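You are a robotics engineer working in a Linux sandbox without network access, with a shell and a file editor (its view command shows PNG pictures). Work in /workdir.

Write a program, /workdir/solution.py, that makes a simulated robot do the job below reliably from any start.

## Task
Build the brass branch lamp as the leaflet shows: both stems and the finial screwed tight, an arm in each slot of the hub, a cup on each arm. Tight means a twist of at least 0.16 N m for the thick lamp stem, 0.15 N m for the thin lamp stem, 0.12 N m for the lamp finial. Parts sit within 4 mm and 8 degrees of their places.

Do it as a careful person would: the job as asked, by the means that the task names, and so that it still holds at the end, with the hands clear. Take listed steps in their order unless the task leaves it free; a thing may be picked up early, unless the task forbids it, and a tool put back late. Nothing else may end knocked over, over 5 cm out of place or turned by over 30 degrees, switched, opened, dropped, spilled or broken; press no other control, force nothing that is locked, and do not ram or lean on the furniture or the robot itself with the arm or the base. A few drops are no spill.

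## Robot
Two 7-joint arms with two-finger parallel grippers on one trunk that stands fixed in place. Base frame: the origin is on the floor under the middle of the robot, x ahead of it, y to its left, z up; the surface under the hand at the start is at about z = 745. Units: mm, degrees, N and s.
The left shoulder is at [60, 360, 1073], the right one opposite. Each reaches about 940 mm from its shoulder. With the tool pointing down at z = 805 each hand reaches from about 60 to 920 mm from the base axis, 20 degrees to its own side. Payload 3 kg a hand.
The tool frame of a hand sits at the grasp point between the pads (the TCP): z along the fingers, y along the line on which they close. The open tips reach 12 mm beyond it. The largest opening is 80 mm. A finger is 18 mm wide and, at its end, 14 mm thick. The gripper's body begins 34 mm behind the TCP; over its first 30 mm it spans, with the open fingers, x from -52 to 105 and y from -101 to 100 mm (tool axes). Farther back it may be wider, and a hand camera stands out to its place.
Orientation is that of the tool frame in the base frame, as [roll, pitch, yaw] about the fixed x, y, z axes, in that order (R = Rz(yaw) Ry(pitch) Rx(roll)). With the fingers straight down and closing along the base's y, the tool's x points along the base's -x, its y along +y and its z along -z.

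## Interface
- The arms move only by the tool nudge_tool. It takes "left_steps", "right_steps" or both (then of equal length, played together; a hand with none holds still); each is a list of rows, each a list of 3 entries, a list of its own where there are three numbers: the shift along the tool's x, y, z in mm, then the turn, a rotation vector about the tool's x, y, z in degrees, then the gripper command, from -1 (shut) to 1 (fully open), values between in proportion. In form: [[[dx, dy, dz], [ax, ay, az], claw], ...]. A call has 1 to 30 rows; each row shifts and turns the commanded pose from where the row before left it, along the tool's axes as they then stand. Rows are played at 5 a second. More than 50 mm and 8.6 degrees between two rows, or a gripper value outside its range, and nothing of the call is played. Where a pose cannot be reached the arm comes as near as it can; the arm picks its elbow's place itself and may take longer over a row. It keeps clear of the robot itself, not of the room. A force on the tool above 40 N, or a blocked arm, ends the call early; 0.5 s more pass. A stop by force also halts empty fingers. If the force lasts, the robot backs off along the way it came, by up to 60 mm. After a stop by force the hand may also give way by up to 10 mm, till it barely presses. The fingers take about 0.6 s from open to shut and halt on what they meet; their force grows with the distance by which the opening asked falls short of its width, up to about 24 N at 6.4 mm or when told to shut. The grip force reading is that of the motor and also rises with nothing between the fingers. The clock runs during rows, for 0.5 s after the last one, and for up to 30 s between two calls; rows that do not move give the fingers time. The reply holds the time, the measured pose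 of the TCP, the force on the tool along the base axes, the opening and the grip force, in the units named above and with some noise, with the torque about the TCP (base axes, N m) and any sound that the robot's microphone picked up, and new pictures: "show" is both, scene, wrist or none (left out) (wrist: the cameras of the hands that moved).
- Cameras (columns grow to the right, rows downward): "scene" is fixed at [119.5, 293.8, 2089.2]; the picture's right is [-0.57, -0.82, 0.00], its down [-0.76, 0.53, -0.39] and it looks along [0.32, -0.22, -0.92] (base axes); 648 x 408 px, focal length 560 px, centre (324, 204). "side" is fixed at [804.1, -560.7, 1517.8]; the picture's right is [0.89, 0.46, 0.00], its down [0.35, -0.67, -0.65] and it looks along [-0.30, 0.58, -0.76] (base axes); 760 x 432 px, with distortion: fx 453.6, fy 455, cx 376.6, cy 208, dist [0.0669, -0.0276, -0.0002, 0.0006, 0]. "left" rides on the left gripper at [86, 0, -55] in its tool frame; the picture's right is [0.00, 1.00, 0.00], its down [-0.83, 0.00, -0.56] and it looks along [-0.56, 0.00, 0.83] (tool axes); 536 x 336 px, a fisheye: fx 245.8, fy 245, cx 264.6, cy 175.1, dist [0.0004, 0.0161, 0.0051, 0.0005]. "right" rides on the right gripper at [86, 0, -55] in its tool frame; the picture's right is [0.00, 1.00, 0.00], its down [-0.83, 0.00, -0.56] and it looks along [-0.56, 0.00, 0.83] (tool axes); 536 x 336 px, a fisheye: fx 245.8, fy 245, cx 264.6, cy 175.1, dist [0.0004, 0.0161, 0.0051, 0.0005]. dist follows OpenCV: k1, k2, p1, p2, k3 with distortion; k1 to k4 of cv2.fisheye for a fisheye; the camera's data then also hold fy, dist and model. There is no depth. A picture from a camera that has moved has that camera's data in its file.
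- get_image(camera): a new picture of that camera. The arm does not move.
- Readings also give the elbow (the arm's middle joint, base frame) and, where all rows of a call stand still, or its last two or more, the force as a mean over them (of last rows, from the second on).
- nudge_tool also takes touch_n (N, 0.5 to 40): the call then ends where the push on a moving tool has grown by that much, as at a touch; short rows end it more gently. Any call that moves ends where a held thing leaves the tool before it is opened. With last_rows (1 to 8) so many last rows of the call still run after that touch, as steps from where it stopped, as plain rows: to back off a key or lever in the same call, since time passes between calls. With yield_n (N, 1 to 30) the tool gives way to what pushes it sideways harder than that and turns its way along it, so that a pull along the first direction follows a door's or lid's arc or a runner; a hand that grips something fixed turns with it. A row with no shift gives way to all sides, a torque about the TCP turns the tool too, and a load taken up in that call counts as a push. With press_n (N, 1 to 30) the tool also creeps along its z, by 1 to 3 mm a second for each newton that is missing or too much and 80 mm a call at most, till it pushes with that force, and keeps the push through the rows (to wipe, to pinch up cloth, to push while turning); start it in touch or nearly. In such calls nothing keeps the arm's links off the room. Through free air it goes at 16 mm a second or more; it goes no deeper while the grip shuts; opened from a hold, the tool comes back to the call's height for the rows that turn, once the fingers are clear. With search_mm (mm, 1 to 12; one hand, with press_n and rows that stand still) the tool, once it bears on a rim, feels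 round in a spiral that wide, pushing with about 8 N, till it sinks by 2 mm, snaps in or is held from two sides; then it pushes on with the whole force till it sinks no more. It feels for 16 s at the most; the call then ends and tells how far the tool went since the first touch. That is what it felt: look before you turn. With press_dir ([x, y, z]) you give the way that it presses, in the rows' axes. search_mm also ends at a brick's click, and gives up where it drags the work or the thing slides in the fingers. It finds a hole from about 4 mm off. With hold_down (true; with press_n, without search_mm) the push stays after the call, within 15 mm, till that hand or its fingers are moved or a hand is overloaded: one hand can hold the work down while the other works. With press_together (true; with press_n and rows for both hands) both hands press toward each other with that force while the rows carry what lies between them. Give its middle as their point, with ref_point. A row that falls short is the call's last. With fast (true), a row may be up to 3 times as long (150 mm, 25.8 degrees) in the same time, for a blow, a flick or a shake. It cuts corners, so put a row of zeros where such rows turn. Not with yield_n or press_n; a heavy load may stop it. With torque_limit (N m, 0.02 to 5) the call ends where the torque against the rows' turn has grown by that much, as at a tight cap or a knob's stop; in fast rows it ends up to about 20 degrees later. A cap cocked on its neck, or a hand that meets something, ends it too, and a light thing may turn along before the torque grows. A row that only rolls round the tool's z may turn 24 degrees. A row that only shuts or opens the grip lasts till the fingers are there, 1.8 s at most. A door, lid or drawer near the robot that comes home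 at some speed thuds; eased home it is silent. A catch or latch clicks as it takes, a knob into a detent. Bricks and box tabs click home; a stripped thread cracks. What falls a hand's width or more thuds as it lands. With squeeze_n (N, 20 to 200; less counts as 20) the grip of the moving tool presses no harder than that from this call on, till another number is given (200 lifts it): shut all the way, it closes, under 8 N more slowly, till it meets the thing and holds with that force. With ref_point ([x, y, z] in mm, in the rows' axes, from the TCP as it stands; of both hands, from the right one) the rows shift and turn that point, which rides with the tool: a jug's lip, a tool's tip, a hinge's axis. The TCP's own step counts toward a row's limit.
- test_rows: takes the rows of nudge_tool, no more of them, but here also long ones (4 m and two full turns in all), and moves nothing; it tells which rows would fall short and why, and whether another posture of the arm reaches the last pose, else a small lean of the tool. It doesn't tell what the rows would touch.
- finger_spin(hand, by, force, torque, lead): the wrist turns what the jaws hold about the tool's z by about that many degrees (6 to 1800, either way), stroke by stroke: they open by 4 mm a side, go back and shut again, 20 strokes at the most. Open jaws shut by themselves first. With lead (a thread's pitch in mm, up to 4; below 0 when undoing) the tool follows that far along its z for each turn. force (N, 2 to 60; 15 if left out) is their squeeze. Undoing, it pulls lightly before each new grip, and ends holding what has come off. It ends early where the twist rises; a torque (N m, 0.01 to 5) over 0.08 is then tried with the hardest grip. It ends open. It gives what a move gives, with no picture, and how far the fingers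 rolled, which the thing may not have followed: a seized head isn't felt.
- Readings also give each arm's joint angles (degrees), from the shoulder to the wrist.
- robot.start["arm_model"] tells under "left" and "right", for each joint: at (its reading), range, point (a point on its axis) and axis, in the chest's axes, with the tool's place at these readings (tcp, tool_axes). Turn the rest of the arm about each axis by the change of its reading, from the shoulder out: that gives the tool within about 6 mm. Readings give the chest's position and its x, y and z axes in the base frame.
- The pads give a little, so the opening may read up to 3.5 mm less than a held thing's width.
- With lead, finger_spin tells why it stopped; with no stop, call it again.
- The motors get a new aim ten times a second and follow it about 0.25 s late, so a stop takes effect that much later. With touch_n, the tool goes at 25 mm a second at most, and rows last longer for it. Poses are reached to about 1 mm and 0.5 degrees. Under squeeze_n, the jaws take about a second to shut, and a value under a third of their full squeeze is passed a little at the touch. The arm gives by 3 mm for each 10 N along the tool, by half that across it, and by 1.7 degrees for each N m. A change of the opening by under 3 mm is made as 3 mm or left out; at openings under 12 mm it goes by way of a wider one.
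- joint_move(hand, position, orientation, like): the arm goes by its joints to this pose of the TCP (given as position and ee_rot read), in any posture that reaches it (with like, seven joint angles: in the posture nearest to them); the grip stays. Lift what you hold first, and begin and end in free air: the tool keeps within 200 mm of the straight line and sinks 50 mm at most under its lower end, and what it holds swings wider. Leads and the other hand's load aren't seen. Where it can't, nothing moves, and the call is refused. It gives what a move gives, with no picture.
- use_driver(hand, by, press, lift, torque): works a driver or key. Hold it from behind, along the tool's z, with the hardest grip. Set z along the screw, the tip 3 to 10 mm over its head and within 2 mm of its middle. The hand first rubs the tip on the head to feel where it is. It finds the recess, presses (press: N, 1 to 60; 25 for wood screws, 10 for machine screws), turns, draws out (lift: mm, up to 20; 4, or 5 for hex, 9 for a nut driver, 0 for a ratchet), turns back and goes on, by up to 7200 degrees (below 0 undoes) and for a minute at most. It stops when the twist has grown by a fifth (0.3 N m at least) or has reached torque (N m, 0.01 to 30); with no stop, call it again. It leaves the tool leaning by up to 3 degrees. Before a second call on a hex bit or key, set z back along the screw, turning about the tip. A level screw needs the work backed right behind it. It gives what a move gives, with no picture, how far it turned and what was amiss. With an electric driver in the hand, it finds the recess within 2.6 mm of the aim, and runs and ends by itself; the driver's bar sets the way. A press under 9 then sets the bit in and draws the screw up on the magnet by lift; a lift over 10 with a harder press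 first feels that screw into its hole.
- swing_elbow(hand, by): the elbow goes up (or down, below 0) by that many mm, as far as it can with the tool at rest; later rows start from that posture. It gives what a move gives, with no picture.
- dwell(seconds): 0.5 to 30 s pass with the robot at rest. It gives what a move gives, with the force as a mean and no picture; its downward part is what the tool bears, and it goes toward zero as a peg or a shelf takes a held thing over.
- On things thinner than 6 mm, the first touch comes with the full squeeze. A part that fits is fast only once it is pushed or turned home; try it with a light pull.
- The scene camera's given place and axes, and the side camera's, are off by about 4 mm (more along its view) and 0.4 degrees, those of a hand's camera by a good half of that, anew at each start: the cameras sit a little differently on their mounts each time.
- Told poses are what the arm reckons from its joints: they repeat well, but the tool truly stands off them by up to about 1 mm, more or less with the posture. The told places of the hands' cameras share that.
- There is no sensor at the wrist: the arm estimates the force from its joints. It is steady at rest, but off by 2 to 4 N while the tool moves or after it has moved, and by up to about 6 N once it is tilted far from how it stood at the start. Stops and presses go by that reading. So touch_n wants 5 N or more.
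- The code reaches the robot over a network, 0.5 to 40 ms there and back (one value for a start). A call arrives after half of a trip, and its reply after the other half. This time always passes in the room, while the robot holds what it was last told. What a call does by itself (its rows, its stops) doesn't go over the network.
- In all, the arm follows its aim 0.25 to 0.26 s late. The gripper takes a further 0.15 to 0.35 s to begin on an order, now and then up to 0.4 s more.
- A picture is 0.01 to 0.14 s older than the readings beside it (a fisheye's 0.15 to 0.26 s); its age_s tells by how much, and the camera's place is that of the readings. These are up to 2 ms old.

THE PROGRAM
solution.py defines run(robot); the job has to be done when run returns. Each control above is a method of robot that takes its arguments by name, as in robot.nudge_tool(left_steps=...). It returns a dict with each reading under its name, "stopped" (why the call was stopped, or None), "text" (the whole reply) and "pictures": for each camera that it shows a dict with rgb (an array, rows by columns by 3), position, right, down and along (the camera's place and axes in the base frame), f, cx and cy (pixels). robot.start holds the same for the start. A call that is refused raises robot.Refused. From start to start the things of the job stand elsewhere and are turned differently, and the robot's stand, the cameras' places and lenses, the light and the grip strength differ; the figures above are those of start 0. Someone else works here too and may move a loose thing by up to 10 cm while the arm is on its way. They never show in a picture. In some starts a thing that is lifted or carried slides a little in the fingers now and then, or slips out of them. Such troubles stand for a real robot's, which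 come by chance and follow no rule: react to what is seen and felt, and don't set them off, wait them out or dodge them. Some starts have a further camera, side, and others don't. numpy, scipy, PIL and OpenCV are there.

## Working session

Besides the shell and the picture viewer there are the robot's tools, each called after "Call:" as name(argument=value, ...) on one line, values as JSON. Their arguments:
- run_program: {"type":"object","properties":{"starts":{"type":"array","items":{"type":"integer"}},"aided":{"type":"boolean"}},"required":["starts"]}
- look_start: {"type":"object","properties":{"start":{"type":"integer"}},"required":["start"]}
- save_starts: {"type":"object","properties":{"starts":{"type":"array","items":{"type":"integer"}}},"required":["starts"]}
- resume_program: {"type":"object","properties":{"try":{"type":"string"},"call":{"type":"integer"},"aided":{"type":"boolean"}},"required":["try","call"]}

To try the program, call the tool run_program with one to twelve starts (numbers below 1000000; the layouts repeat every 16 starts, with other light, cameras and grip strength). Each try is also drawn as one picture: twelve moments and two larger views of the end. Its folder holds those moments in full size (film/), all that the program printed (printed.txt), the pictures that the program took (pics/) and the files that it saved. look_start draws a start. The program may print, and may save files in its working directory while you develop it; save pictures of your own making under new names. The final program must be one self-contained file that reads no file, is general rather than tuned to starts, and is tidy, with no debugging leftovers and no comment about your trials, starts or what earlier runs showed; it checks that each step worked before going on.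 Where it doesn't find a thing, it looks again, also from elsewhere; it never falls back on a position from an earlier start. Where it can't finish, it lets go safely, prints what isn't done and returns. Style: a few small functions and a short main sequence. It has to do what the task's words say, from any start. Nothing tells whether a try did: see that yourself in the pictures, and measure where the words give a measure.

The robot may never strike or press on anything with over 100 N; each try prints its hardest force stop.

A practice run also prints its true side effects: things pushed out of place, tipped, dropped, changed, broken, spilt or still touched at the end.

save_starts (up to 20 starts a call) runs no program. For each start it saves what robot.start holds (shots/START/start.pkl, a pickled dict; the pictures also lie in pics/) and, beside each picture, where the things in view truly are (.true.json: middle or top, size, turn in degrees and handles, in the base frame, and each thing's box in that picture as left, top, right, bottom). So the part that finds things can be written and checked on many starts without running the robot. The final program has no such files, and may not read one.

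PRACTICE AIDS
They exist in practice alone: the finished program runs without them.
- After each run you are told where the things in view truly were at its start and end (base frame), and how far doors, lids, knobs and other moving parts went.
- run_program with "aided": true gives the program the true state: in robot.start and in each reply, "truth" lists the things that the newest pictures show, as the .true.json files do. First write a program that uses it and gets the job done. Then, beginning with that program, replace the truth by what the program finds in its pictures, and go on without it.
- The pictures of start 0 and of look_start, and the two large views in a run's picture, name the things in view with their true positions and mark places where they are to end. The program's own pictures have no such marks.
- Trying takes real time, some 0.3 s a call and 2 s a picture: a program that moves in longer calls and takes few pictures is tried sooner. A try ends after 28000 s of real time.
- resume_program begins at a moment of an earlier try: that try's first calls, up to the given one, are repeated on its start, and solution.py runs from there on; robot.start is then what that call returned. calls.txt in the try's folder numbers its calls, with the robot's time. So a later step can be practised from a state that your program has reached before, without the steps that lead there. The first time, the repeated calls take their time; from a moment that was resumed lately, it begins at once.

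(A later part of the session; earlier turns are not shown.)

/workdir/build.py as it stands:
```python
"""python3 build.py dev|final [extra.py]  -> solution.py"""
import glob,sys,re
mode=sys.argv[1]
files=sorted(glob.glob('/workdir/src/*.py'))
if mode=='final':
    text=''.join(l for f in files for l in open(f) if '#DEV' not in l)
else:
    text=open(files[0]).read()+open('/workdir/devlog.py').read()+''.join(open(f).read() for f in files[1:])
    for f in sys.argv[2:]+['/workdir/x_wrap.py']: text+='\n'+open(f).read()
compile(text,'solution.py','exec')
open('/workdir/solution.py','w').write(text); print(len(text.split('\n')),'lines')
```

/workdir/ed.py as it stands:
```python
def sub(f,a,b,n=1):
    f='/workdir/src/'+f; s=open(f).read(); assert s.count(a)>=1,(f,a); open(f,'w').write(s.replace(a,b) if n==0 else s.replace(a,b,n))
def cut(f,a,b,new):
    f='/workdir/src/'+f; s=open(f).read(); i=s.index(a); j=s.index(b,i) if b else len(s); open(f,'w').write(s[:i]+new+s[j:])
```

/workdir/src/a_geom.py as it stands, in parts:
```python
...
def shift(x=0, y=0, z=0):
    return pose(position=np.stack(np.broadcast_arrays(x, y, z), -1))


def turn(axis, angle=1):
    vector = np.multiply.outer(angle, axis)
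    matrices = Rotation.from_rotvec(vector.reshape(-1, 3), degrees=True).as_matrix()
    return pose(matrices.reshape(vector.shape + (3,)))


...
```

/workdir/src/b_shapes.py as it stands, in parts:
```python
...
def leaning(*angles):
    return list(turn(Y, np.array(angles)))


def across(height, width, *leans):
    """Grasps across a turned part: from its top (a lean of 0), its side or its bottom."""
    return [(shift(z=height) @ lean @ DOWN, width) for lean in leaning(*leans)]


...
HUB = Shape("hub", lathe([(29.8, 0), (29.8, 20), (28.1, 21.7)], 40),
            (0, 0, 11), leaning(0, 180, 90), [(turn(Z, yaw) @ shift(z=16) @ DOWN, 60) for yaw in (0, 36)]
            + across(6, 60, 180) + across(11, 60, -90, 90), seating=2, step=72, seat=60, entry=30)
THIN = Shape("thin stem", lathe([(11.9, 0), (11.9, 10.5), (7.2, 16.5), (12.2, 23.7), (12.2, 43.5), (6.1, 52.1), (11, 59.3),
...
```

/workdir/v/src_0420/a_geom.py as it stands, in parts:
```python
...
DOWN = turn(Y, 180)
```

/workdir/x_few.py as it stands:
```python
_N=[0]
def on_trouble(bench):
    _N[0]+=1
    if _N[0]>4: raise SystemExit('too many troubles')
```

```bash
cd /workdir && python3 - <<'E'
from ed import *
sub('b_shapes.py','''(0, 0, 11), leaning(0, 180, 90), [(turn(Z, yaw) @ shift(z=16) @ DOWN, 60) for yaw in (0, 36)]
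            + across(6, 60, 180) + across(11, 60, -90, 90), seating=2, step=72, seat=60, entry=30)''','''(0, 0, 11), leaning(0, 180), [(turn(Z, yaw) @ shift(z=16) @ DOWN, 60) for yaw in (0, 36)] + across(6, 60, 180),
            seating=2, step=72, seat=60, entry=30)''')
E
sed -i 's/_N\[0\]>4/_N[0]>7/' x_few.py; python3 build.py dev x_few.py; nproc; free -m | head -2
```

```text
1745 lines
2
               total        used        free      shared  buff/cache   available
Mem:            3984         331        3591          13         286        3653
```

Call:
run_program(starts=[3,4,5,7], aided=true)

```text
start 3: the program ran to its end; ended at 1569 s after 780 calls; force stops 0; side effects: none; picture: runs/029_start3/film.png
truly, at the start (base frame, mm): slotted lamp hub middle [641.0, -61.0, 764.0], turned -90.0 degrees; lamp arm middle [463.0, 205.0, 758.0], turned 155.0 degrees; lamp arm middle [418.0, 435.0, 755.0], turned -92.0 degrees; lamp arm middle [561.0, 277.0, 776.0], turned -90.0 degrees; lamp arm middle [616.0, 277.0, 776.0], turned -90.0 degrees; lamp arm middle [674.0, 412.0, 758.0], turned -87.0 degrees; wick cup middle [429.0, -170.0, 766.0], turned -45.0 degrees; wick cup middle [528.0, -194.0, 766.0], turned -13.0 degrees; wick cup middle [662.0, -170.0, 766.0], turned -21.0 degrees; wick cup middle [414.0, -257.0, 766.0], turned -44.0 degrees; wick cup middle [629.0, -263.0, 766.0], turned 26.0 degrees; top dish middle [480.0, 420.0, 765.0], turned -7.0 degrees; thick lamp stem middle [595.0, -127.0, 770.0], turned -64.0 degrees; thin lamp stem middle [453.0, -47.0, 765.0], turned 157.0 degrees; lamp finial middle [669.0, -110.0, 765.0], turned 6.0 degrees; lamp foot middle [591.0, 79.0, 773.0], turned -90.0 degrees
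truly, at the end (base frame, mm): slotted lamp hub middle [592.0, 79.0, 856.0], turned 123.0 degrees; lamp arm middle [639.0, 110.0, 870.0], turned 33.0 degrees; lamp arm middle [535.0, 81.0, 870.0], turned 177.0 degrees; lamp arm middle [577.0, 133.0, 870.0], turned 105.0 degrees; lamp arm middle [572.0, 25.0, 870.0], turned -110.0 degrees; lamp arm middle [636.0, 43.0, 870.0], turned -39.0 degrees; wick cup middle [568.0, 167.0, 895.0], turned -56.0 degrees; wick cup middle [663.0, 22.0, 895.0], turned -58.0 degrees; wick cup middle [667.0, 129.0, 895.0], turned -93.0 degrees; wick cup middle [560.0, -7.0, 895.0], turned 16.0 degrees; wick cup middle [501.0, 83.0, 895.0], turned -127.0 degrees; top dish middle [591.0, 79.0, 941.0], turned 16.0 degrees; thick lamp stem middle [591.0, 79.0, 830.0], turned -91.0 degrees; thin lamp stem middle [591.0, 79.0, 914.0], turned -63.0 degrees; lamp finial middle [591.0, 79.0, 977.0], turned -122.0 degrees; teacloth middle [595.0, 583.0, 768.0], its own corners [[562.0, 568.0, 745.0], [631.0, 512.0, 746.0], [675.0, 652.0, 746.0], [505.0, 635.0, 746.0]], 29% lying open
Setback: the hub does not sit right
Setback: the cup is not where it was
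Setback: the cup is not where it was
Setback: the cup has slipped out
The lamp is built.

start 4: the program ran to its end; ended at 1587 s after 774 calls; force stops 0; side effects: none; picture: runs/029_start4/film.png
truly, at the start (base frame, mm): slotted lamp hub middle [597.0, -61.0, 764.0], turned 156.0 degrees; lamp arm middle [417.0, 283.0, 758.0], turned 120.0 degrees; lamp arm middle [486.0, 315.0, 778.0], turned 176.0 degrees; lamp arm middle [634.0, 333.0, 774.0], turned -40.0 degrees; lamp arm middle [462.0, 246.0, 758.0], turned -95.0 degrees; lamp arm middle [486.0, 149.0, 758.0], turned -150.0 degrees; wick cup middle [426.0, -167.0, 766.0], turned -157.0 degrees; wick cup middle [542.0, -149.0, 766.0], turned 69.0 degrees; wick cup middle [661.0, -164.0, 766.0], turned 123.0 degrees; wick cup middle [501.0, -271.0, 766.0], turned -90.0 degrees; wick cup middle [553.0, -232.0, 766.0], turned -76.0 degrees; top dish middle [522.0, 389.0, 765.0], turned 82.0 degrees; thick lamp stem middle [614.0, -272.0, 770.0], turned -52.0 degrees; thin lamp stem middle [531.0, -111.0, 800.0], turned -90.0 degrees; lamp finial middle [429.0, -47.0, 765.0], turned -178.0 degrees; lamp leaflet middle [839.0, 113.0, 878.0], turned -91.0 degrees
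truly, at the end (base frame, mm): slotted lamp hub middle [591.0, 79.0, 856.0], turned 124.0 degrees; lamp arm middle [636.0, 44.0, 870.0], turned -38.0 degrees; lamp arm middle [534.0, 80.0, 870.0], turned 178.0 degrees; lamp arm middle [572.0, 25.0, 870.0], turned -110.0 degrees; lamp arm middle [576.0, 133.0, 870.0], turned 106.0 degrees; lamp arm middle [638.0, 111.0, 870.0], turned 34.0 degrees; wick cup middle [566.0, 166.0, 895.0], turned 171.0 degrees; wick cup middle [561.0, -7.0, 895.0], turned 91.0 degrees; wick cup middle [662.0, 23.0, 895.0], turned -118.0 degrees; wick cup middle [666.0, 130.0, 895.0], turned -92.0 degrees; wick cup middle [500.0, 81.0, 895.0], turned 16.0 degrees; top dish middle [591.0, 79.0, 941.0], turned 154.0 degrees; thick lamp stem middle [591.0, 79.0, 830.0], turned -123.0 degrees; thin lamp stem middle [591.0, 79.0, 914.0], turned 158.0 degrees; lamp finial middle [591.0, 79.0, 977.0], turned -141.0 degrees; teacloth middle [595.0, 583.0, 768.0], its own corners [[562.0, 568.0, 745.0], [631.0, 512.0, 746.0], [675.0, 652.0, 746.0], [505.0, 635.0, 746.0]], 29% lying open
Setback: the thick stem has slipped out
Setback: the thick stem is not where it was
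Setback: the hub does not sit right
Setback: the arm has slipped out
Setback: the arm is not where it was
Setback: the arm is not where it was
The lamp is built.

start 5: the program ran to its end; ended at 1392 s after 658 calls; force stops 0; side effects: none; picture: runs/029_start5/film.png
truly, at the start (base frame, mm): slotted lamp hub middle [600.0, -84.0, 764.0], turned -139.0 degrees; lamp arm middle [428.0, 395.0, 755.0], turned -134.0 degrees; lamp arm middle [506.0, 277.0, 776.0], turned -90.0 degrees; lamp arm middle [561.0, 277.0, 776.0], turned -90.0 degrees; lamp arm middle [468.0, 168.0, 758.0], turned -114.0 degrees; lamp arm middle [671.0, 277.0, 776.0], turned -90.0 degrees; wick cup middle [433.0, -257.0, 766.0], turned -170.0 degrees; wick cup middle [625.0, -272.0, 766.0], turned 94.0 degrees; wick cup middle [420.0, -146.0, 766.0], turned 34.0 degrees; wick cup middle [504.0, -216.0, 766.0], turned -180.0 degrees; wick cup middle [628.0, -164.0, 766.0], turned 180.0 degrees; top dish middle [541.0, 409.0, 765.0], turned -90.0 degrees; thick lamp stem middle [510.0, -165.0, 770.0], turned 64.0 degrees; thin lamp stem middle [463.0, -35.0, 765.0], turned 142.0 degrees; lamp finial middle [481.0, -105.0, 765.0], turned -9.0 degrees; lamp foot middle [591.0, 79.0, 773.0], turned -90.0 degrees
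truly, at the end (base frame, mm): slotted lamp hub middle [592.0, 78.0, 856.0], turned 127.0 degrees; lamp arm middle [576.0, 24.0, 870.0], turned -106.0 degrees; lamp arm middle [638.0, 46.0, 870.0], turned -35.0 degrees; lamp arm middle [573.0, 132.0, 870.0], turned 109.0 degrees; lamp arm middle [637.0, 112.0, 870.0], turned 37.0 degrees; lamp arm middle [535.0, 77.0, 870.0], turned -179.0 degrees; wick cup middle [567.0, -9.0, 895.0], turned 56.0 degrees; wick cup middle [501.0, 77.0, 895.0], turned -53.0 degrees; wick cup middle [563.0, 164.0, 895.0], turned 16.0 degrees; wick cup middle [666.0, 26.0, 895.0], turned -157.0 degrees; wick cup middle [664.0, 133.0, 895.0], turned 161.0 degrees; top dish middle [592.0, 78.0, 941.0], turned -20.0 degrees; thick lamp stem middle [592.0, 78.0, 830.0], turned 59.0 degrees; thin lamp stem middle [592.0, 78.0, 914.0], turned -60.0 degrees; lamp finial middle [592.0, 78.0, 977.0], turned 47.0 degrees; teacloth middle [595.0, 583.0, 768.0], its own corners [[562.0, 568.0, 745.0], [631.0, 512.0, 746.0], [675.0, 652.0, 746.0], [505.0, 635.0, 746.0]], 29% lying open
Setback: the arm has slipped out
Setback: the cup is not where it was
The lamp is built.

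start 7: the program ran to its end; ended at 1533 s after 735 calls; force stops 0; side effects: none; picture: runs/029_start7/film.png
truly, at the start (base frame, mm): slotted lamp hub middle [707.0, -79.0, 764.0], turned 45.0 degrees; lamp arm middle [514.0, 225.0, 755.0], turned 36.0 degrees; lamp arm middle [606.0, 277.0, 776.0], turned -90.0 degrees; lamp arm middle [528.0, 177.0, 758.0], turned -99.0 degrees; lamp arm middle [798.0, 431.0, 758.0], turned -140.0 degrees; lamp arm middle [814.0, 264.0, 758.0], turned 117.0 degrees; wick cup middle [535.0, -194.0, 766.0], turned 92.0 degrees; wick cup middle [641.0, -191.0, 766.0], turned -90.0 degrees; wick cup middle [729.0, -166.0, 766.0], turned -25.0 degrees; wick cup middle [564.0, -288.0, 766.0], turned 163.0 degrees; wick cup middle [689.0, -289.0, 766.0], turned -6.0 degrees; top dish middle [578.0, 436.0, 765.0], turned 50.0 degrees; thick lamp stem middle [637.0, -234.0, 770.0], turned 91.0 degrees; thin lamp stem middle [605.0, -42.0, 765.0], turned 45.0 degrees; lamp finial middle [609.0, -101.0, 765.0], turned 141.0 degrees; lamp foot middle [691.0, 79.0, 773.0], turned -90.0 degrees
truly, at the end (base frame, mm): slotted lamp hub middle [645.0, 80.0, 856.0], turned -100.0 degrees; lamp arm middle [619.0, 30.0, 870.0], turned -118.0 degrees; lamp arm middle [685.0, 39.0, 870.0], turned -46.0 degrees; lamp arm middle [697.0, 105.0, 870.0], turned 26.0 degrees; lamp arm middle [638.0, 136.0, 870.0], turned 98.0 degrees; lamp arm middle [590.0, 90.0, 870.0], turned 170.0 degrees; wick cup middle [634.0, 170.0, 895.0], turned 78.0 degrees; wick cup middle [709.0, 15.0, 895.0], turned 12.0 degrees; wick cup middle [727.0, 119.0, 895.0], turned 152.0 degrees; wick cup middle [603.0, 0.0, 895.0], turned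 151.0 degrees; wick cup middle [556.0, 97.0, 895.0], turned -172.0 degrees; top dish middle [645.0, 80.0, 941.0], turned -72.0 degrees; thick lamp stem middle [646.0, 80.0, 830.0], turned -88.0 degrees; thin lamp stem middle [646.0, 80.0, 914.0], turned -100.0 degrees; lamp finial middle [646.0, 80.0, 977.0], turned -148.0 degrees; teacloth middle [695.0, 583.0, 768.0], its own corners [[662.0, 568.0, 745.0], [731.0, 512.0, 746.0], [775.0, 652.0, 746.0], [605.0, 634.0, 746.0]], 29% lying open
Setback: the arm was not gripped
Setback: the arm was not gripped
Setback: the right arm was stopped on its way
The lamp is built.
```

```bash
cd /workdir && ls && wc -l src/* && cat fn.sh && cat lg.sh && ls runs | tail -12
```

```text
alldiag.sh
allmock.sh
build.py
cam.py
dev.py
dev_hand.py
devlog.py
diag.py
ed.py
exp.py
fl.sh
fn.sh
fuzz.py
fz.sh
lg.sh
log.txt
mkresume.py
mock.py
model11.py
mont.py
old
pics
runs
shots
solution.py
src
start0
t1.py
t10.py
t11.py
t12.py
t13.py
t14.py
t15.py
t16.py
t2.py
t3.py
t4.py
t5.py
t6.py
t7.py
t8.py
t9.py
tr.py
v
x_few.py
x_first.py
x_jm.py
x_resume.py
x_seq.py
x_survey.py
x_wrap.py
   87 src/a_geom.py
  130 src/b_shapes.py
  156 src/c_vision.py
  149 src/d_search.py
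   69 src/e_kin.py
   54 src/f_body.py
  137 src/g_hand.py
  196 src/h_bench.py
  139 src/i_plan.py
  194 src/j_carry.py
  224 src/k_fit.py
  155 src/l_main.py
 1690 total
f () 
{ 
    sed -n "$2,$3p" runs/$1/log.txt | sed -e 's/  */ /g' -e 's/np.float64//g' -e 's/\([0-9]\.[0-9][0-9]\)[0-9]\{3,\}/\1/g' -e 's/ M \[[^]]*\]//' -e 's/stops so far: [0-9]*, the hardest at [0-9]* N//' | grep -v "PIC.*\]$\|travel vias" | cut -c1-${4:-220}
}
# lg.sh run from-pattern [lines] : compact log view
sed -n "/$2/,\$p" runs/$1/log.txt | grep -v "PIC" | sed -e 's/stops so far: [0-9]*, the hardest at [0-9]* N//' -e 's/ M \[[^]]*\]//' -e 's/np.float64//g' -e 's/\([0-9]\.[0-9][0-9]\)[0-9]\{3,\}/\1/g' -e 's/stopped in row \([0-9]*\) ([a-z]* hand): the force on the tool changed.*/TOUCH\1/' -e 's/  */ /g' -e 's/\[ /[/g' -e 's/, / /g' | { if [ -z "$Q" ]; then sed 's/ q \[[^]]*\]//'; else cat; fi; } | { if [ -n "$S" ]; then grep -v "^ #\|travel"; else cat; fi; } | head -${3:-100} | cut -c1-${W:-200}
026_start28
026_start30
026_start31
027_start11
028_start0
028_start1
028_start2
028_start7
029_start3
029_start4
029_start5
029_start7
```

```bash
cd /workdir && cat src/a_geom* src/b_shapes* src/c_vision*
```

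```text
"""Builds the brass branch lamp in the leaflet's order.

Poses are 4 x 4 matrices in the base frame; lengths are in mm and angles in degrees.
"""
import time
import warnings
from collections import namedtuple
from contextlib import suppress
from copy import copy
from functools import cache
from itertools import product

import cv2
import numpy as np
from scipy.sparse.csgraph import dijkstra
from scipy.spatial import ConvexHull, cKDTree
from scipy.spatial.distance import cdist
from scipy.spatial.transform import Rotation

X, Y, Z = np.eye(3)
TABLE, BOARD = 745, 753   # heights of the table and of the green board on it


class Trouble(Exception):
    """A step has not worked."""


# ---------------------------------------------------------------- poses

def pose(rotation=np.eye(3), position=(0, 0, 0)):
    rotation, position = np.asarray(rotation, float), np.asarray(position, float)
    out = np.zeros(np.broadcast_shapes(rotation.shape[:-2], position.shape[:-1]) + (4, 4))
    out[..., :3, :3], out[..., :3, 3], out[..., 3, 3] = rotation, position, 1
    return out


def shift(x=0, y=0, z=0):
    return pose(position=np.stack(np.broadcast_arrays(x, y, z), -1))


def turn(axis, angle=1):
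    vector = np.multiply.outer(angle, axis)
    matrices = Rotation.from_rotvec(vector.reshape(-1, 3), degrees=True).as_matrix()
    return pose(matrices.reshape(vector.shape + (3,)))


def inverse(frame):
    return np.linalg.inv(frame)


def apply(frame, points):
    """One point, or rows of points, carried by a pose or by each of many poses."""
    moved = np.asarray(points) @ np.swapaxes(frame[..., :3, :3], -1, -2)
    return moved + (frame[..., :3, 3] if np.ndim(points) == 1 else frame[..., None, :3, 3])


def rotation_vector(frame):
    return Rotation.from_matrix(frame[..., :3, :3]).as_rotvec(degrees=True)


def norm(vectors):
    return np.linalg.norm(vectors, axis=-1)


def gap(a, b):
    """The distance and the angle between two poses."""
    return norm(a[..., :3, 3] - b[..., :3, 3]), norm(rotation_vector(inverse(a) @ b))


def between(a, b, share):
    """The poses at these shares of the straight way from a to b."""
    path = a @ turn(rotation_vector(inverse(a) @ b), share)
    path[..., :3, 3] += np.multiply.outer(share, (b - a)[:3, 3])
    return path


def line(a, b, step=25):
    """Poses from a, left out, straight to b."""
    count = int(np.ceil(max(*np.divide(gap(a, b), (step, 8)), 1)))
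    return between(a, b, np.arange(1, count + 1) / count)


def yaws(step):
    return turn(Z, np.arange(0, 360, step))


DOWN = turn(Y, 180)


# ---------------------------------------------------------------- shapes

def box(xs, ys, zs):
    return np.array([(x, y, z) for x in xs for y in ys for z in zs], float)


def lathe(profile, sides=24):
    """The convex pieces of a turned part, from its radii and heights."""
    run = np.diff(profile, axis=0)
    hollows = 1 + np.flatnonzero(run[:-1, 0] * run[1:, 1] < run[:-1, 1] * run[1:, 0])
    ends, ring = [0, *hollows, len(run)], apply(yaws(360 / sides), X)
    return [np.vstack([r * ring + z * Z for r, z in profile[a:b + 1]]) for a, b in zip(ends, ends[1:])]


def plates(*outlines):
    return [np.array([(x, y, z) for x, z in corners for y in (-2.1, 2.1)]) for corners in outlines]


def skin(pieces, step):
    """Points on the surface of convex pieces, about a step apart."""
    random, points = np.random.default_rng(0), list(pieces)
    for piece in pieces:
        faces = piece[ConvexHull(piece).simplices]
        areas = norm(np.cross(faces[:, 1] - faces[:, 0], faces[:, 2] - faces[:, 0]))
        chosen = random.choice(len(faces), int(3 * areas.sum() / step ** 2), p=areas / areas.sum())
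        points.append((random.dirichlet([0.6] * 3, len(chosen))[:, None] @ faces[chosen])[:, 0])
    points = np.vstack(points)
    return points[np.unique(np.floor(points / step), axis=0, return_index=True)[1]]


class Outline:
    """Convex pieces, as a camera sees them: brass, or dark on brass."""

    def __init__(self, pieces, dark=False):
        self.pieces, self.dark, self.corners = pieces, dark, np.vstack(pieces)
        ends = np.cumsum([len(piece) for piece in pieces])
        self.spans = list(zip([0, *ends], ends))
        self.middle = (self.corners.min(0) + self.corners.max(0)) / 2
        self.outlines = [self]


class Shape(Outline):
    """A kind of part.

    rests:   its attitudes when it lies about; core is a point well inside it
    grasps:  poses of the tool on it and the widths there; seating counts the first ones, which may seat it
    step:    the turn about its axis after which it looks the same
    seat:    how far above its carrier it sits; entry is how far its tip goes into or over the carrier
    thread:  how far it is then screwed down; twist is the torque that it needs, in N m
    """

    def __init__(self, name, pieces, core, rests, grasps, seating=1, step=30, seat=0, entry=0, tip=(0, 0, 0),
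                 thread=0, twist=0):
        super().__init__(pieces)
        self.name, self.core, self.rests, self.step = name, np.array(core, float), rests, step
        self.seat, self.entry, self.tip, self.thread, self.twist = seat, entry, np.array(tip), thread, twist
        self.cloud, self.turns = skin(pieces, 3.5), yaws(step)
        self.grasps, self.widths = (np.array(column) for column in zip(*grasps))
        self.seating = np.arange(len(grasps)) < seating


def leaning(*angles):
    return list(turn(Y, np.array(angles)))


def across(height, width, *leans):
    """Grasps across a turned part: from its top (a lean of 0), its side or its bottom."""
    return [(shift(z=height) @ lean @ DOWN, width) for lean in leaning(*leans)]


def by_faces(x, z, *leans, sides=(0, 180)):
    """Grasps on the two faces of an arm, with the camera toward its tab (side 0) or toward its pin."""
    return [(shift(x, 0, z) @ lean @ turn(Z, side) @ DOWN, 4.2) for lean in leaning(*leans) for side in sides]


def by_edges(x, z, slope, width, *leans):
    """Grasps on two edges of an arm, from either face."""
    return [(shift(x, 0, z) @ turn(Y, slope) @ turn(X, face) @ shift(z=6) @ lean @ turn(Z, side) @ DOWN, width)
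            for lean in leaning(*leans) for face in (90, -90) for side in (0, 180)]


FOOT = Shape("foot", lathe([(65.5, 0), (66.1, 5), (61, 8), (40, 14), (15, 26), (18, 28), (18, 32), (4.5, 32), (4.5, 41)], 48),
             (0, 0, 5), leaning(0), across(38, 36, 0))
THICK = Shape("thick stem", lathe([(17.9, 0), (17.9, 10.6), (9.6, 15.7), (16.1, 23), (16.1, 42.9), (9.1, 51), (16.9, 56.2),
                                   (16.9, 60.2), (3.9, 60.2), (3.9, 89.7)]),
              (0, 0, 30), leaning(0, 90), across(61, 33.8, 0) + across(31, 32.2, -90, -72, 118),
              seat=32, entry=9, thread=5, twist=0.16)
HUB = Shape("hub", lathe([(29.8, 0), (29.8, 20), (28.1, 21.7)], 40),
            (0, 0, 11), leaning(0, 180), [(turn(Z, yaw) @ shift(z=16) @ DOWN, 60) for yaw in (0, 36)] + across(6, 60, 180),
            seating=2, step=72, seat=60, entry=30)
THIN = Shape("thin stem", lathe([(11.9, 0), (11.9, 10.5), (7.2, 16.5), (12.2, 23.7), (12.2, 43.5), (6.1, 52.1), (11, 59.3),
                                 (11, 62.5), (3, 62.5), (3, 94.2)]),
             (0, 0, 33), leaning(0, 90), across(66, 22, 0) + across(33, 24.5, -90, -72, 118),
             seat=22, entry=8, thread=6, twist=0.15)
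DISH = Shape("dish", lathe([(20.6, 0), (30.7, 7.5), (37, 13.8)], 10) + lathe([(9, 0), (9, 24)]),
             (0, 0, 10), leaning(0, 180, 162), across(25, 18, 0) + across(7, 70, 180, 162),
             step=36, seat=62, entry=32)
FINIAL = Shape("finial", lathe([(8.8, 0), (8.8, 10.6), (6.2, 13.3), (12.2, 18.4), (12.2, 30), (3.9, 41.2), (1.2, 47.8)]),
               (0, 0, 24), leaning(0, 92), across(31.5, 24.5, 0) + across(3, 17.6, -90, -75, 118),
               seat=24, entry=8, thread=6, twist=0.12)
CUP = Shape("cup", lathe([(12, 0), (12, 1.6), (6.5, 4), (6.5, 8)]) + lathe([(6.7, 8), (13.5, 12.1), (19.1, 18.9), (22, 26.6)], 10),
            (0, 0, 20), leaning(0, 180, 66), across(26, 42, 0) + across(-2, 24, 180, -66, -90, 90),
            step=36, seat=12, entry=10.5)

PIN = shift(x=32)   # where an arm carries its cup
ARM_SEATING = [grasp for x, z, lean in [(13, 1, 20), (11, 1, 24), (10, 1, 28), (8, 2, 33), (6, 3, 40)]
               for grasp in by_faces(x, z, lean, sides=[180])]
ARM = Shape("arm", plates([(-43, -3.9), (-43, -19.3), (-41.4, -22.5), (-34.4, -22.5), (-32.8, -19.3), (-32.8, -3.9)],
                          [(-43, -3.9), (-43, 10.4), (-28.2, 15.5), (-13.3, 10), (-23.9, -3.9)],
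                          [(-23.9, -3.9), (-13.3, 10), (4.8, 4.6), (5.5, -12.8), (-10.8, -9.5)],
                          [(4.8, 4.6), (17.7, 5.5), (21.8, -8.9), (5.5, -12.8)],
                          [(17.7, 5.5), (24.7, 9.5), (37.3, 9.5), (36, 2.2), (21.8, -8.9)])
            + [apply(PIN, piece) for piece in lathe([(7.7, 9.5), (7.7, 12), (3, 12), (3, 20.2), (1.5, 22.4)], 16)],
            (-3, 0, -3), leaning(2, 14) + list(turn(Y, -4) @ turn(X, np.array([90, -90]))),
            ARM_SEATING + by_faces(8, 0, 0, 12) + by_faces(-24, 9, -45, sides=[0]) + by_faces(-36, 3, -100)
            + by_faces(-28, 15, -14) + by_faces(-10, 6, -14)
            + by_edges(-37.9, -21, 90, 9.5, 0, 12, -25) + by_edges(-3, -2, 14, 17.5, 0, -20, 20) + by_edges(12, -3, -9, 16.5, 0)
            + by_edges(-24, 5, 12, 19, 0) + by_edges(32, 22, 90, 6, 0),
            seating=len(ARM_SEATING), step=360, entry=19.3, tip=(-38, 0, -22.5))

SLOTS = Outline(list(apply(yaws(72), box((15.2, 24.8), (-2.05, 2.05), [22]))), dark=True)
HUB.outlines.append(SLOTS)
IN_SLOTS = yaws(72) @ shift(58, 0, 25.2)   # the poses of the arms on the hub
FOOT_SPOT = np.array([20, 0])   # where the foot stands, from the board's middle
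RACK = shift(np.arange(-120, 101, 55), 235, 0)   # the blocks that hold arms, from the board's middle
IN_RACK = RACK @ turn(Z, -90) @ shift(38, 0, 22.7) @ turn(Y, 2)
COLUMN = [THICK, HUB, THIN, DISH, FINIAL]
KIT = {FOOT: 1, DISH: 1, HUB: 1, THICK: 1, CUP: 5, THIN: 1, ARM: 5, FINIAL: 1}


# ---------------------------------------------------------------- pictures

MOUNT = pose(np.transpose([[0, 1, 0], [-0.829, 0, -0.559], [-0.559, 0, 0.829]]), [86, 0, -55])
BRASS_COLOUR = np.array([0.76, 0.6, 0.25])
BRASS, DARK = 3, 4   # a view's layers after red, green and blue
FAR = 2000

# A fitted pose, the share of the outline that matches, and by how many the matching points outnumber the others.
Fit = namedtuple("Fit", "pose support merit")


def distance_to(boxes, eye, rays):
    """How far the rays of an eye go till they meet one of the boxes, other than its own housing."""
    rays, distance = np.float32(np.moveaxis(rays @ eye[:3, :3].T, -1, 0)), FAR
    for limits in np.float32(boxes - eye[:3, 3:]):
        ends = limits.T[..., None, None] / rays
        near, far = ends.min(0).max(0), ends.max(0).min(0)
        distance = np.minimum(distance, np.where((15 < near) & (near < far), near, FAR))
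    return np.float32(distance)


class View:
    """One picture of a hand's camera; solids are the poses and boxes of the hands, which hide what lies behind them."""

    def __init__(self, picture, hand, solids=()):
        self.hand = hand
        self.told = pose(np.transpose([picture[k] for k in ("right", "down", "along")]), picture["position"])
        self.focal = np.array([picture["f"], picture["fy"]])
        self.centre = np.array([picture["cx"], picture["cy"]])
        self.bend = np.r_[picture["dist"][3::-1], 1]
        rgb = cv2.GaussianBlur(picture["rgb"].astype(np.float32), (0, 0), 0.5)
        red, green, blue = cv2.split(rgb + 3)
        brass = 0.5 + (np.minimum(0.58 * green, 0.8 * green - 0.21 * red) - blue) / green / 0.2
        glare = np.min([(green - 215) / 25, (green - blue - 12) / 12, (15 - np.abs(green - red)) / 8 + 1], 0)
        dark = 2 - 3 * red / cv2.morphologyEx(red, cv2.MORPH_CLOSE, np.ones((21, 21)))
        self.layers = np.dstack([rgb, np.clip(np.maximum(brass, glare), 0, 1), np.clip(dark, 0, 1)])
        spots = (np.dstack(np.indices(green.shape)[::-1]) - self.centre) / self.focal
        self.depth = np.float32(FAR * (norm(spots) < 1.12))
        self.depth[[0, 1, -2, -1]] = self.depth[:, [0, 1, -2, -1]] = 0
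        angles = norm(spots[::2, ::2])[..., None] + 1e-6
        bent = angles / np.polyval(self.bend, np.minimum(angles, 1.1) ** 2)
        rays = np.dstack([spots[::2, ::2] / angles * np.sin(bent), np.cos(bent)])
        for place, boxes in solids:
            self.depth = np.minimum(self.depth, cv2.resize(distance_to(boxes, inverse(place) @ self.frame, rays),
                                                           green.shape[::-1], interpolation=cv2.INTER_NEAREST))
        self.open = self.depth == FAR

    @property
    def frame(self):
        return self.told @ self.hand.camera_error

    def project(self, points):
        frame = self.frame
        local = (points - frame[:3, 3]) @ frame[:3, :3]
        off = np.hypot(local[..., 0], local[..., 1]) + 1e-9
        angle = np.arctan2(off, local[..., 2])
        scale = angle * np.polyval(self.bend, np.minimum(angle, 1.4) ** 2) / off
        return self.centre + self.focal * local[..., :2] * scale[..., None]


def sample(layers, pixels):
    return cv2.remap(np.ascontiguousarray(layers), pixels.astype(np.float32), None, cv2.INTER_LINEAR)


def rim(view, shape, place):
    """Points on the outline of a shape, in its own frame, and their outward normals in the picture."""
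    pixels = view.project(apply(place, shape.corners)).astype(np.float32)
    hulls = [first + cv2.convexHull(pixels[first:last], returnPoints=False)[:, 0] for first, last in shape.spans]
    tail, head = np.concatenate(hulls), np.concatenate([np.roll(hull, -1) for hull in hulls])
    run = pixels[head] - pixels[tail]
    length = norm(run) + 1e-9
    normals = run[:, ::-1] * [1, -1] / length[:, None]
    ends = np.cumsum(length)
    marks = np.arange(0, ends[-1], max(2, ends[-1] / 900))
    edge = np.searchsorted(ends, marks)
    share = ((ends[edge] - marks) / length[edge])[:, None]
    spots = pixels[head[edge]] - share * run[edge]
    beyond = (spots + 0.2 * normals[edge]) @ normals.T - (pixels[tail] * normals).sum(1)
    starts = np.cumsum([0] + [len(hull) for hull in hulls[:-1]])
    points = share * shape.corners[tail[edge]] + (1 - share) * shape.corners[head[edge]]
    keep = np.maximum.reduceat(beyond, starts, axis=1).min(1) > 0
    keep &= norm(apply(place, points) - view.frame[:3, 3]) < sample(view.depth, np.rint(spots)[None])[0]
    return points[keep], normals[edge[keep]]


def find_edges(view, pixels, normals, reach, dark):
    """How far along each normal the shape ends, whether that edge is plain, and whether brass hides it."""
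    offsets = np.arange(-reach - 2, reach + 2.1, 0.5)
    spots = pixels[:, None] + offsets[:, None] * normals[:, None]
    profile = sample(view.layers, spots)
    change = profile[:, 5:-3, :3] - profile[:, 3:-5, :3]
    gleam = 0 if dark else change @ BRASS_COLOUR
    change = np.sqrt(np.maximum((change ** 2).sum(2) - 0.9 * gleam ** 2, 0))
    inside = profile[..., DARK if dark else BRASS]
    step = np.maximum(inside[:, :-8], inside[:, 2:-6]) - np.minimum(inside[:, 8:], inside[:, 6:-2])
    score = change / (change.max(1, keepdims=True) + 1e-6) * np.clip(2 * step - 0.4, 0, 1)
    score /= 1 + (offsets[4:-4] / (1.5 * reach)) ** 2
    best = np.clip(score.argmax(1), 1, score.shape[1] - 2)
    before, peak, after = (score[np.arange(len(best)), best + i] for i in (-1, 0, 1))
    fine = np.clip((after - before) / (2 * (2 * peak - before - after) + 1e-6), -1, 1)
    middle = len(offsets) // 2
    hidden = (profile[:, middle - 3:middle + 5, BRASS].min(1) > 0.5) & (not dark)
    return offsets[4 + best] + 0.5 * fine, peak > 0.3, hidden


def measure(view, shape, place, reach):
    """Weighted errors along an outline, their slopes and points, and how many points match and how many should."""
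    local, normals = rim(view, shape, place)
    if not len(local) or shape.dark and apply(inverse(place), view.frame[:3, 3])[2] < 50:
        return np.zeros(0), np.zeros((0, 3)), np.zeros((0, 3)), 0, 0
    points = apply(place, local)
    pixels = view.project(points + np.vstack([np.zeros(3), 0.1 * np.eye(3)])[:, None])
    error, plain, hidden = find_edges(view, pixels[0], normals, reach, shape.dark)
    weight = plain / np.sqrt(1 + (error / (0.22 * reach)) ** 2) / (0.4 + 0.2 * reach)
    weight *= np.clip(2.4 - 2 * np.abs(error) / reach, 0, 1)
    slopes = ((pixels[1:] - pixels[0]) * normals).sum(2).T / 0.1
    good = plain & (np.abs(error) < 1.3)
    measure.last = pixels[0], normals, error, weight   #DEV
    return weight * error, weight[:, None] * slopes, points, good.sum(), (good | ~hidden).sum()


def change_slopes(slopes, points, frame):
    """The slopes for shifts along and turns about a frame's axes."""
    turns = np.radians(np.cross(points - frame[:3, 3], slopes))
    return np.hstack([slopes @ frame[:3, :3], turns @ frame[:3, :3]])


def changed(change):
    return shift(*change[:3]) @ turn(change[3:])


def fit(shape, guess, views, doubt, pivot=None, start=np.zeros(6), reaches=(8, 6, 5, 4, 3, 3)):
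    """Fits a shape to the views; doubt is the uncertainty of the guess along and about the axes of the pivot."""
    pivot = pose(position=apply(guess, shape.middle)) if pivot is None else pivot
    prior, change = np.diag(np.array([*doubt, 0.3]) ** -2), start   # the last unknown is by how much the shape looks too fat
    for reach in reaches:
        place = pivot @ changed(change) @ inverse(pivot) @ guess
        errors, slopes, points, good, seen = zip(*[measure(view, outline, place, reach)
                                                   for view in views for outline in shape.outlines])
        slopes = np.vstack(slopes)
        slopes = np.c_[change_slopes(slopes, np.vstack(points), pivot @ shift(*change[:3])), norm(slopes)]
        change = change + np.linalg.solve(slopes.T @ slopes + prior, slopes.T @ np.concatenate(errors) - prior[:, :6] @ change)[:6]
    return Fit(pivot @ changed(change) @ inverse(pivot) @ guess, sum(good) / (sum(seen) + 12), 2 * sum(good) - sum(seen))


def locate(shape, guess, views, doubt, pivot=None):
    """Like fit, but where the outline matches badly it also starts from poses round the guess."""
    best = fit(shape, guess, views, doubt, pivot)
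    for start in np.random.default_rng(0).uniform(-2.5, 2.5, (24, 6)) * doubt:
        if best.support > 0.72:
            break
        other = fit(shape, guess, views, doubt, pivot, start)
        best = other if other.merit > best.merit + 5 else best
    return best
```

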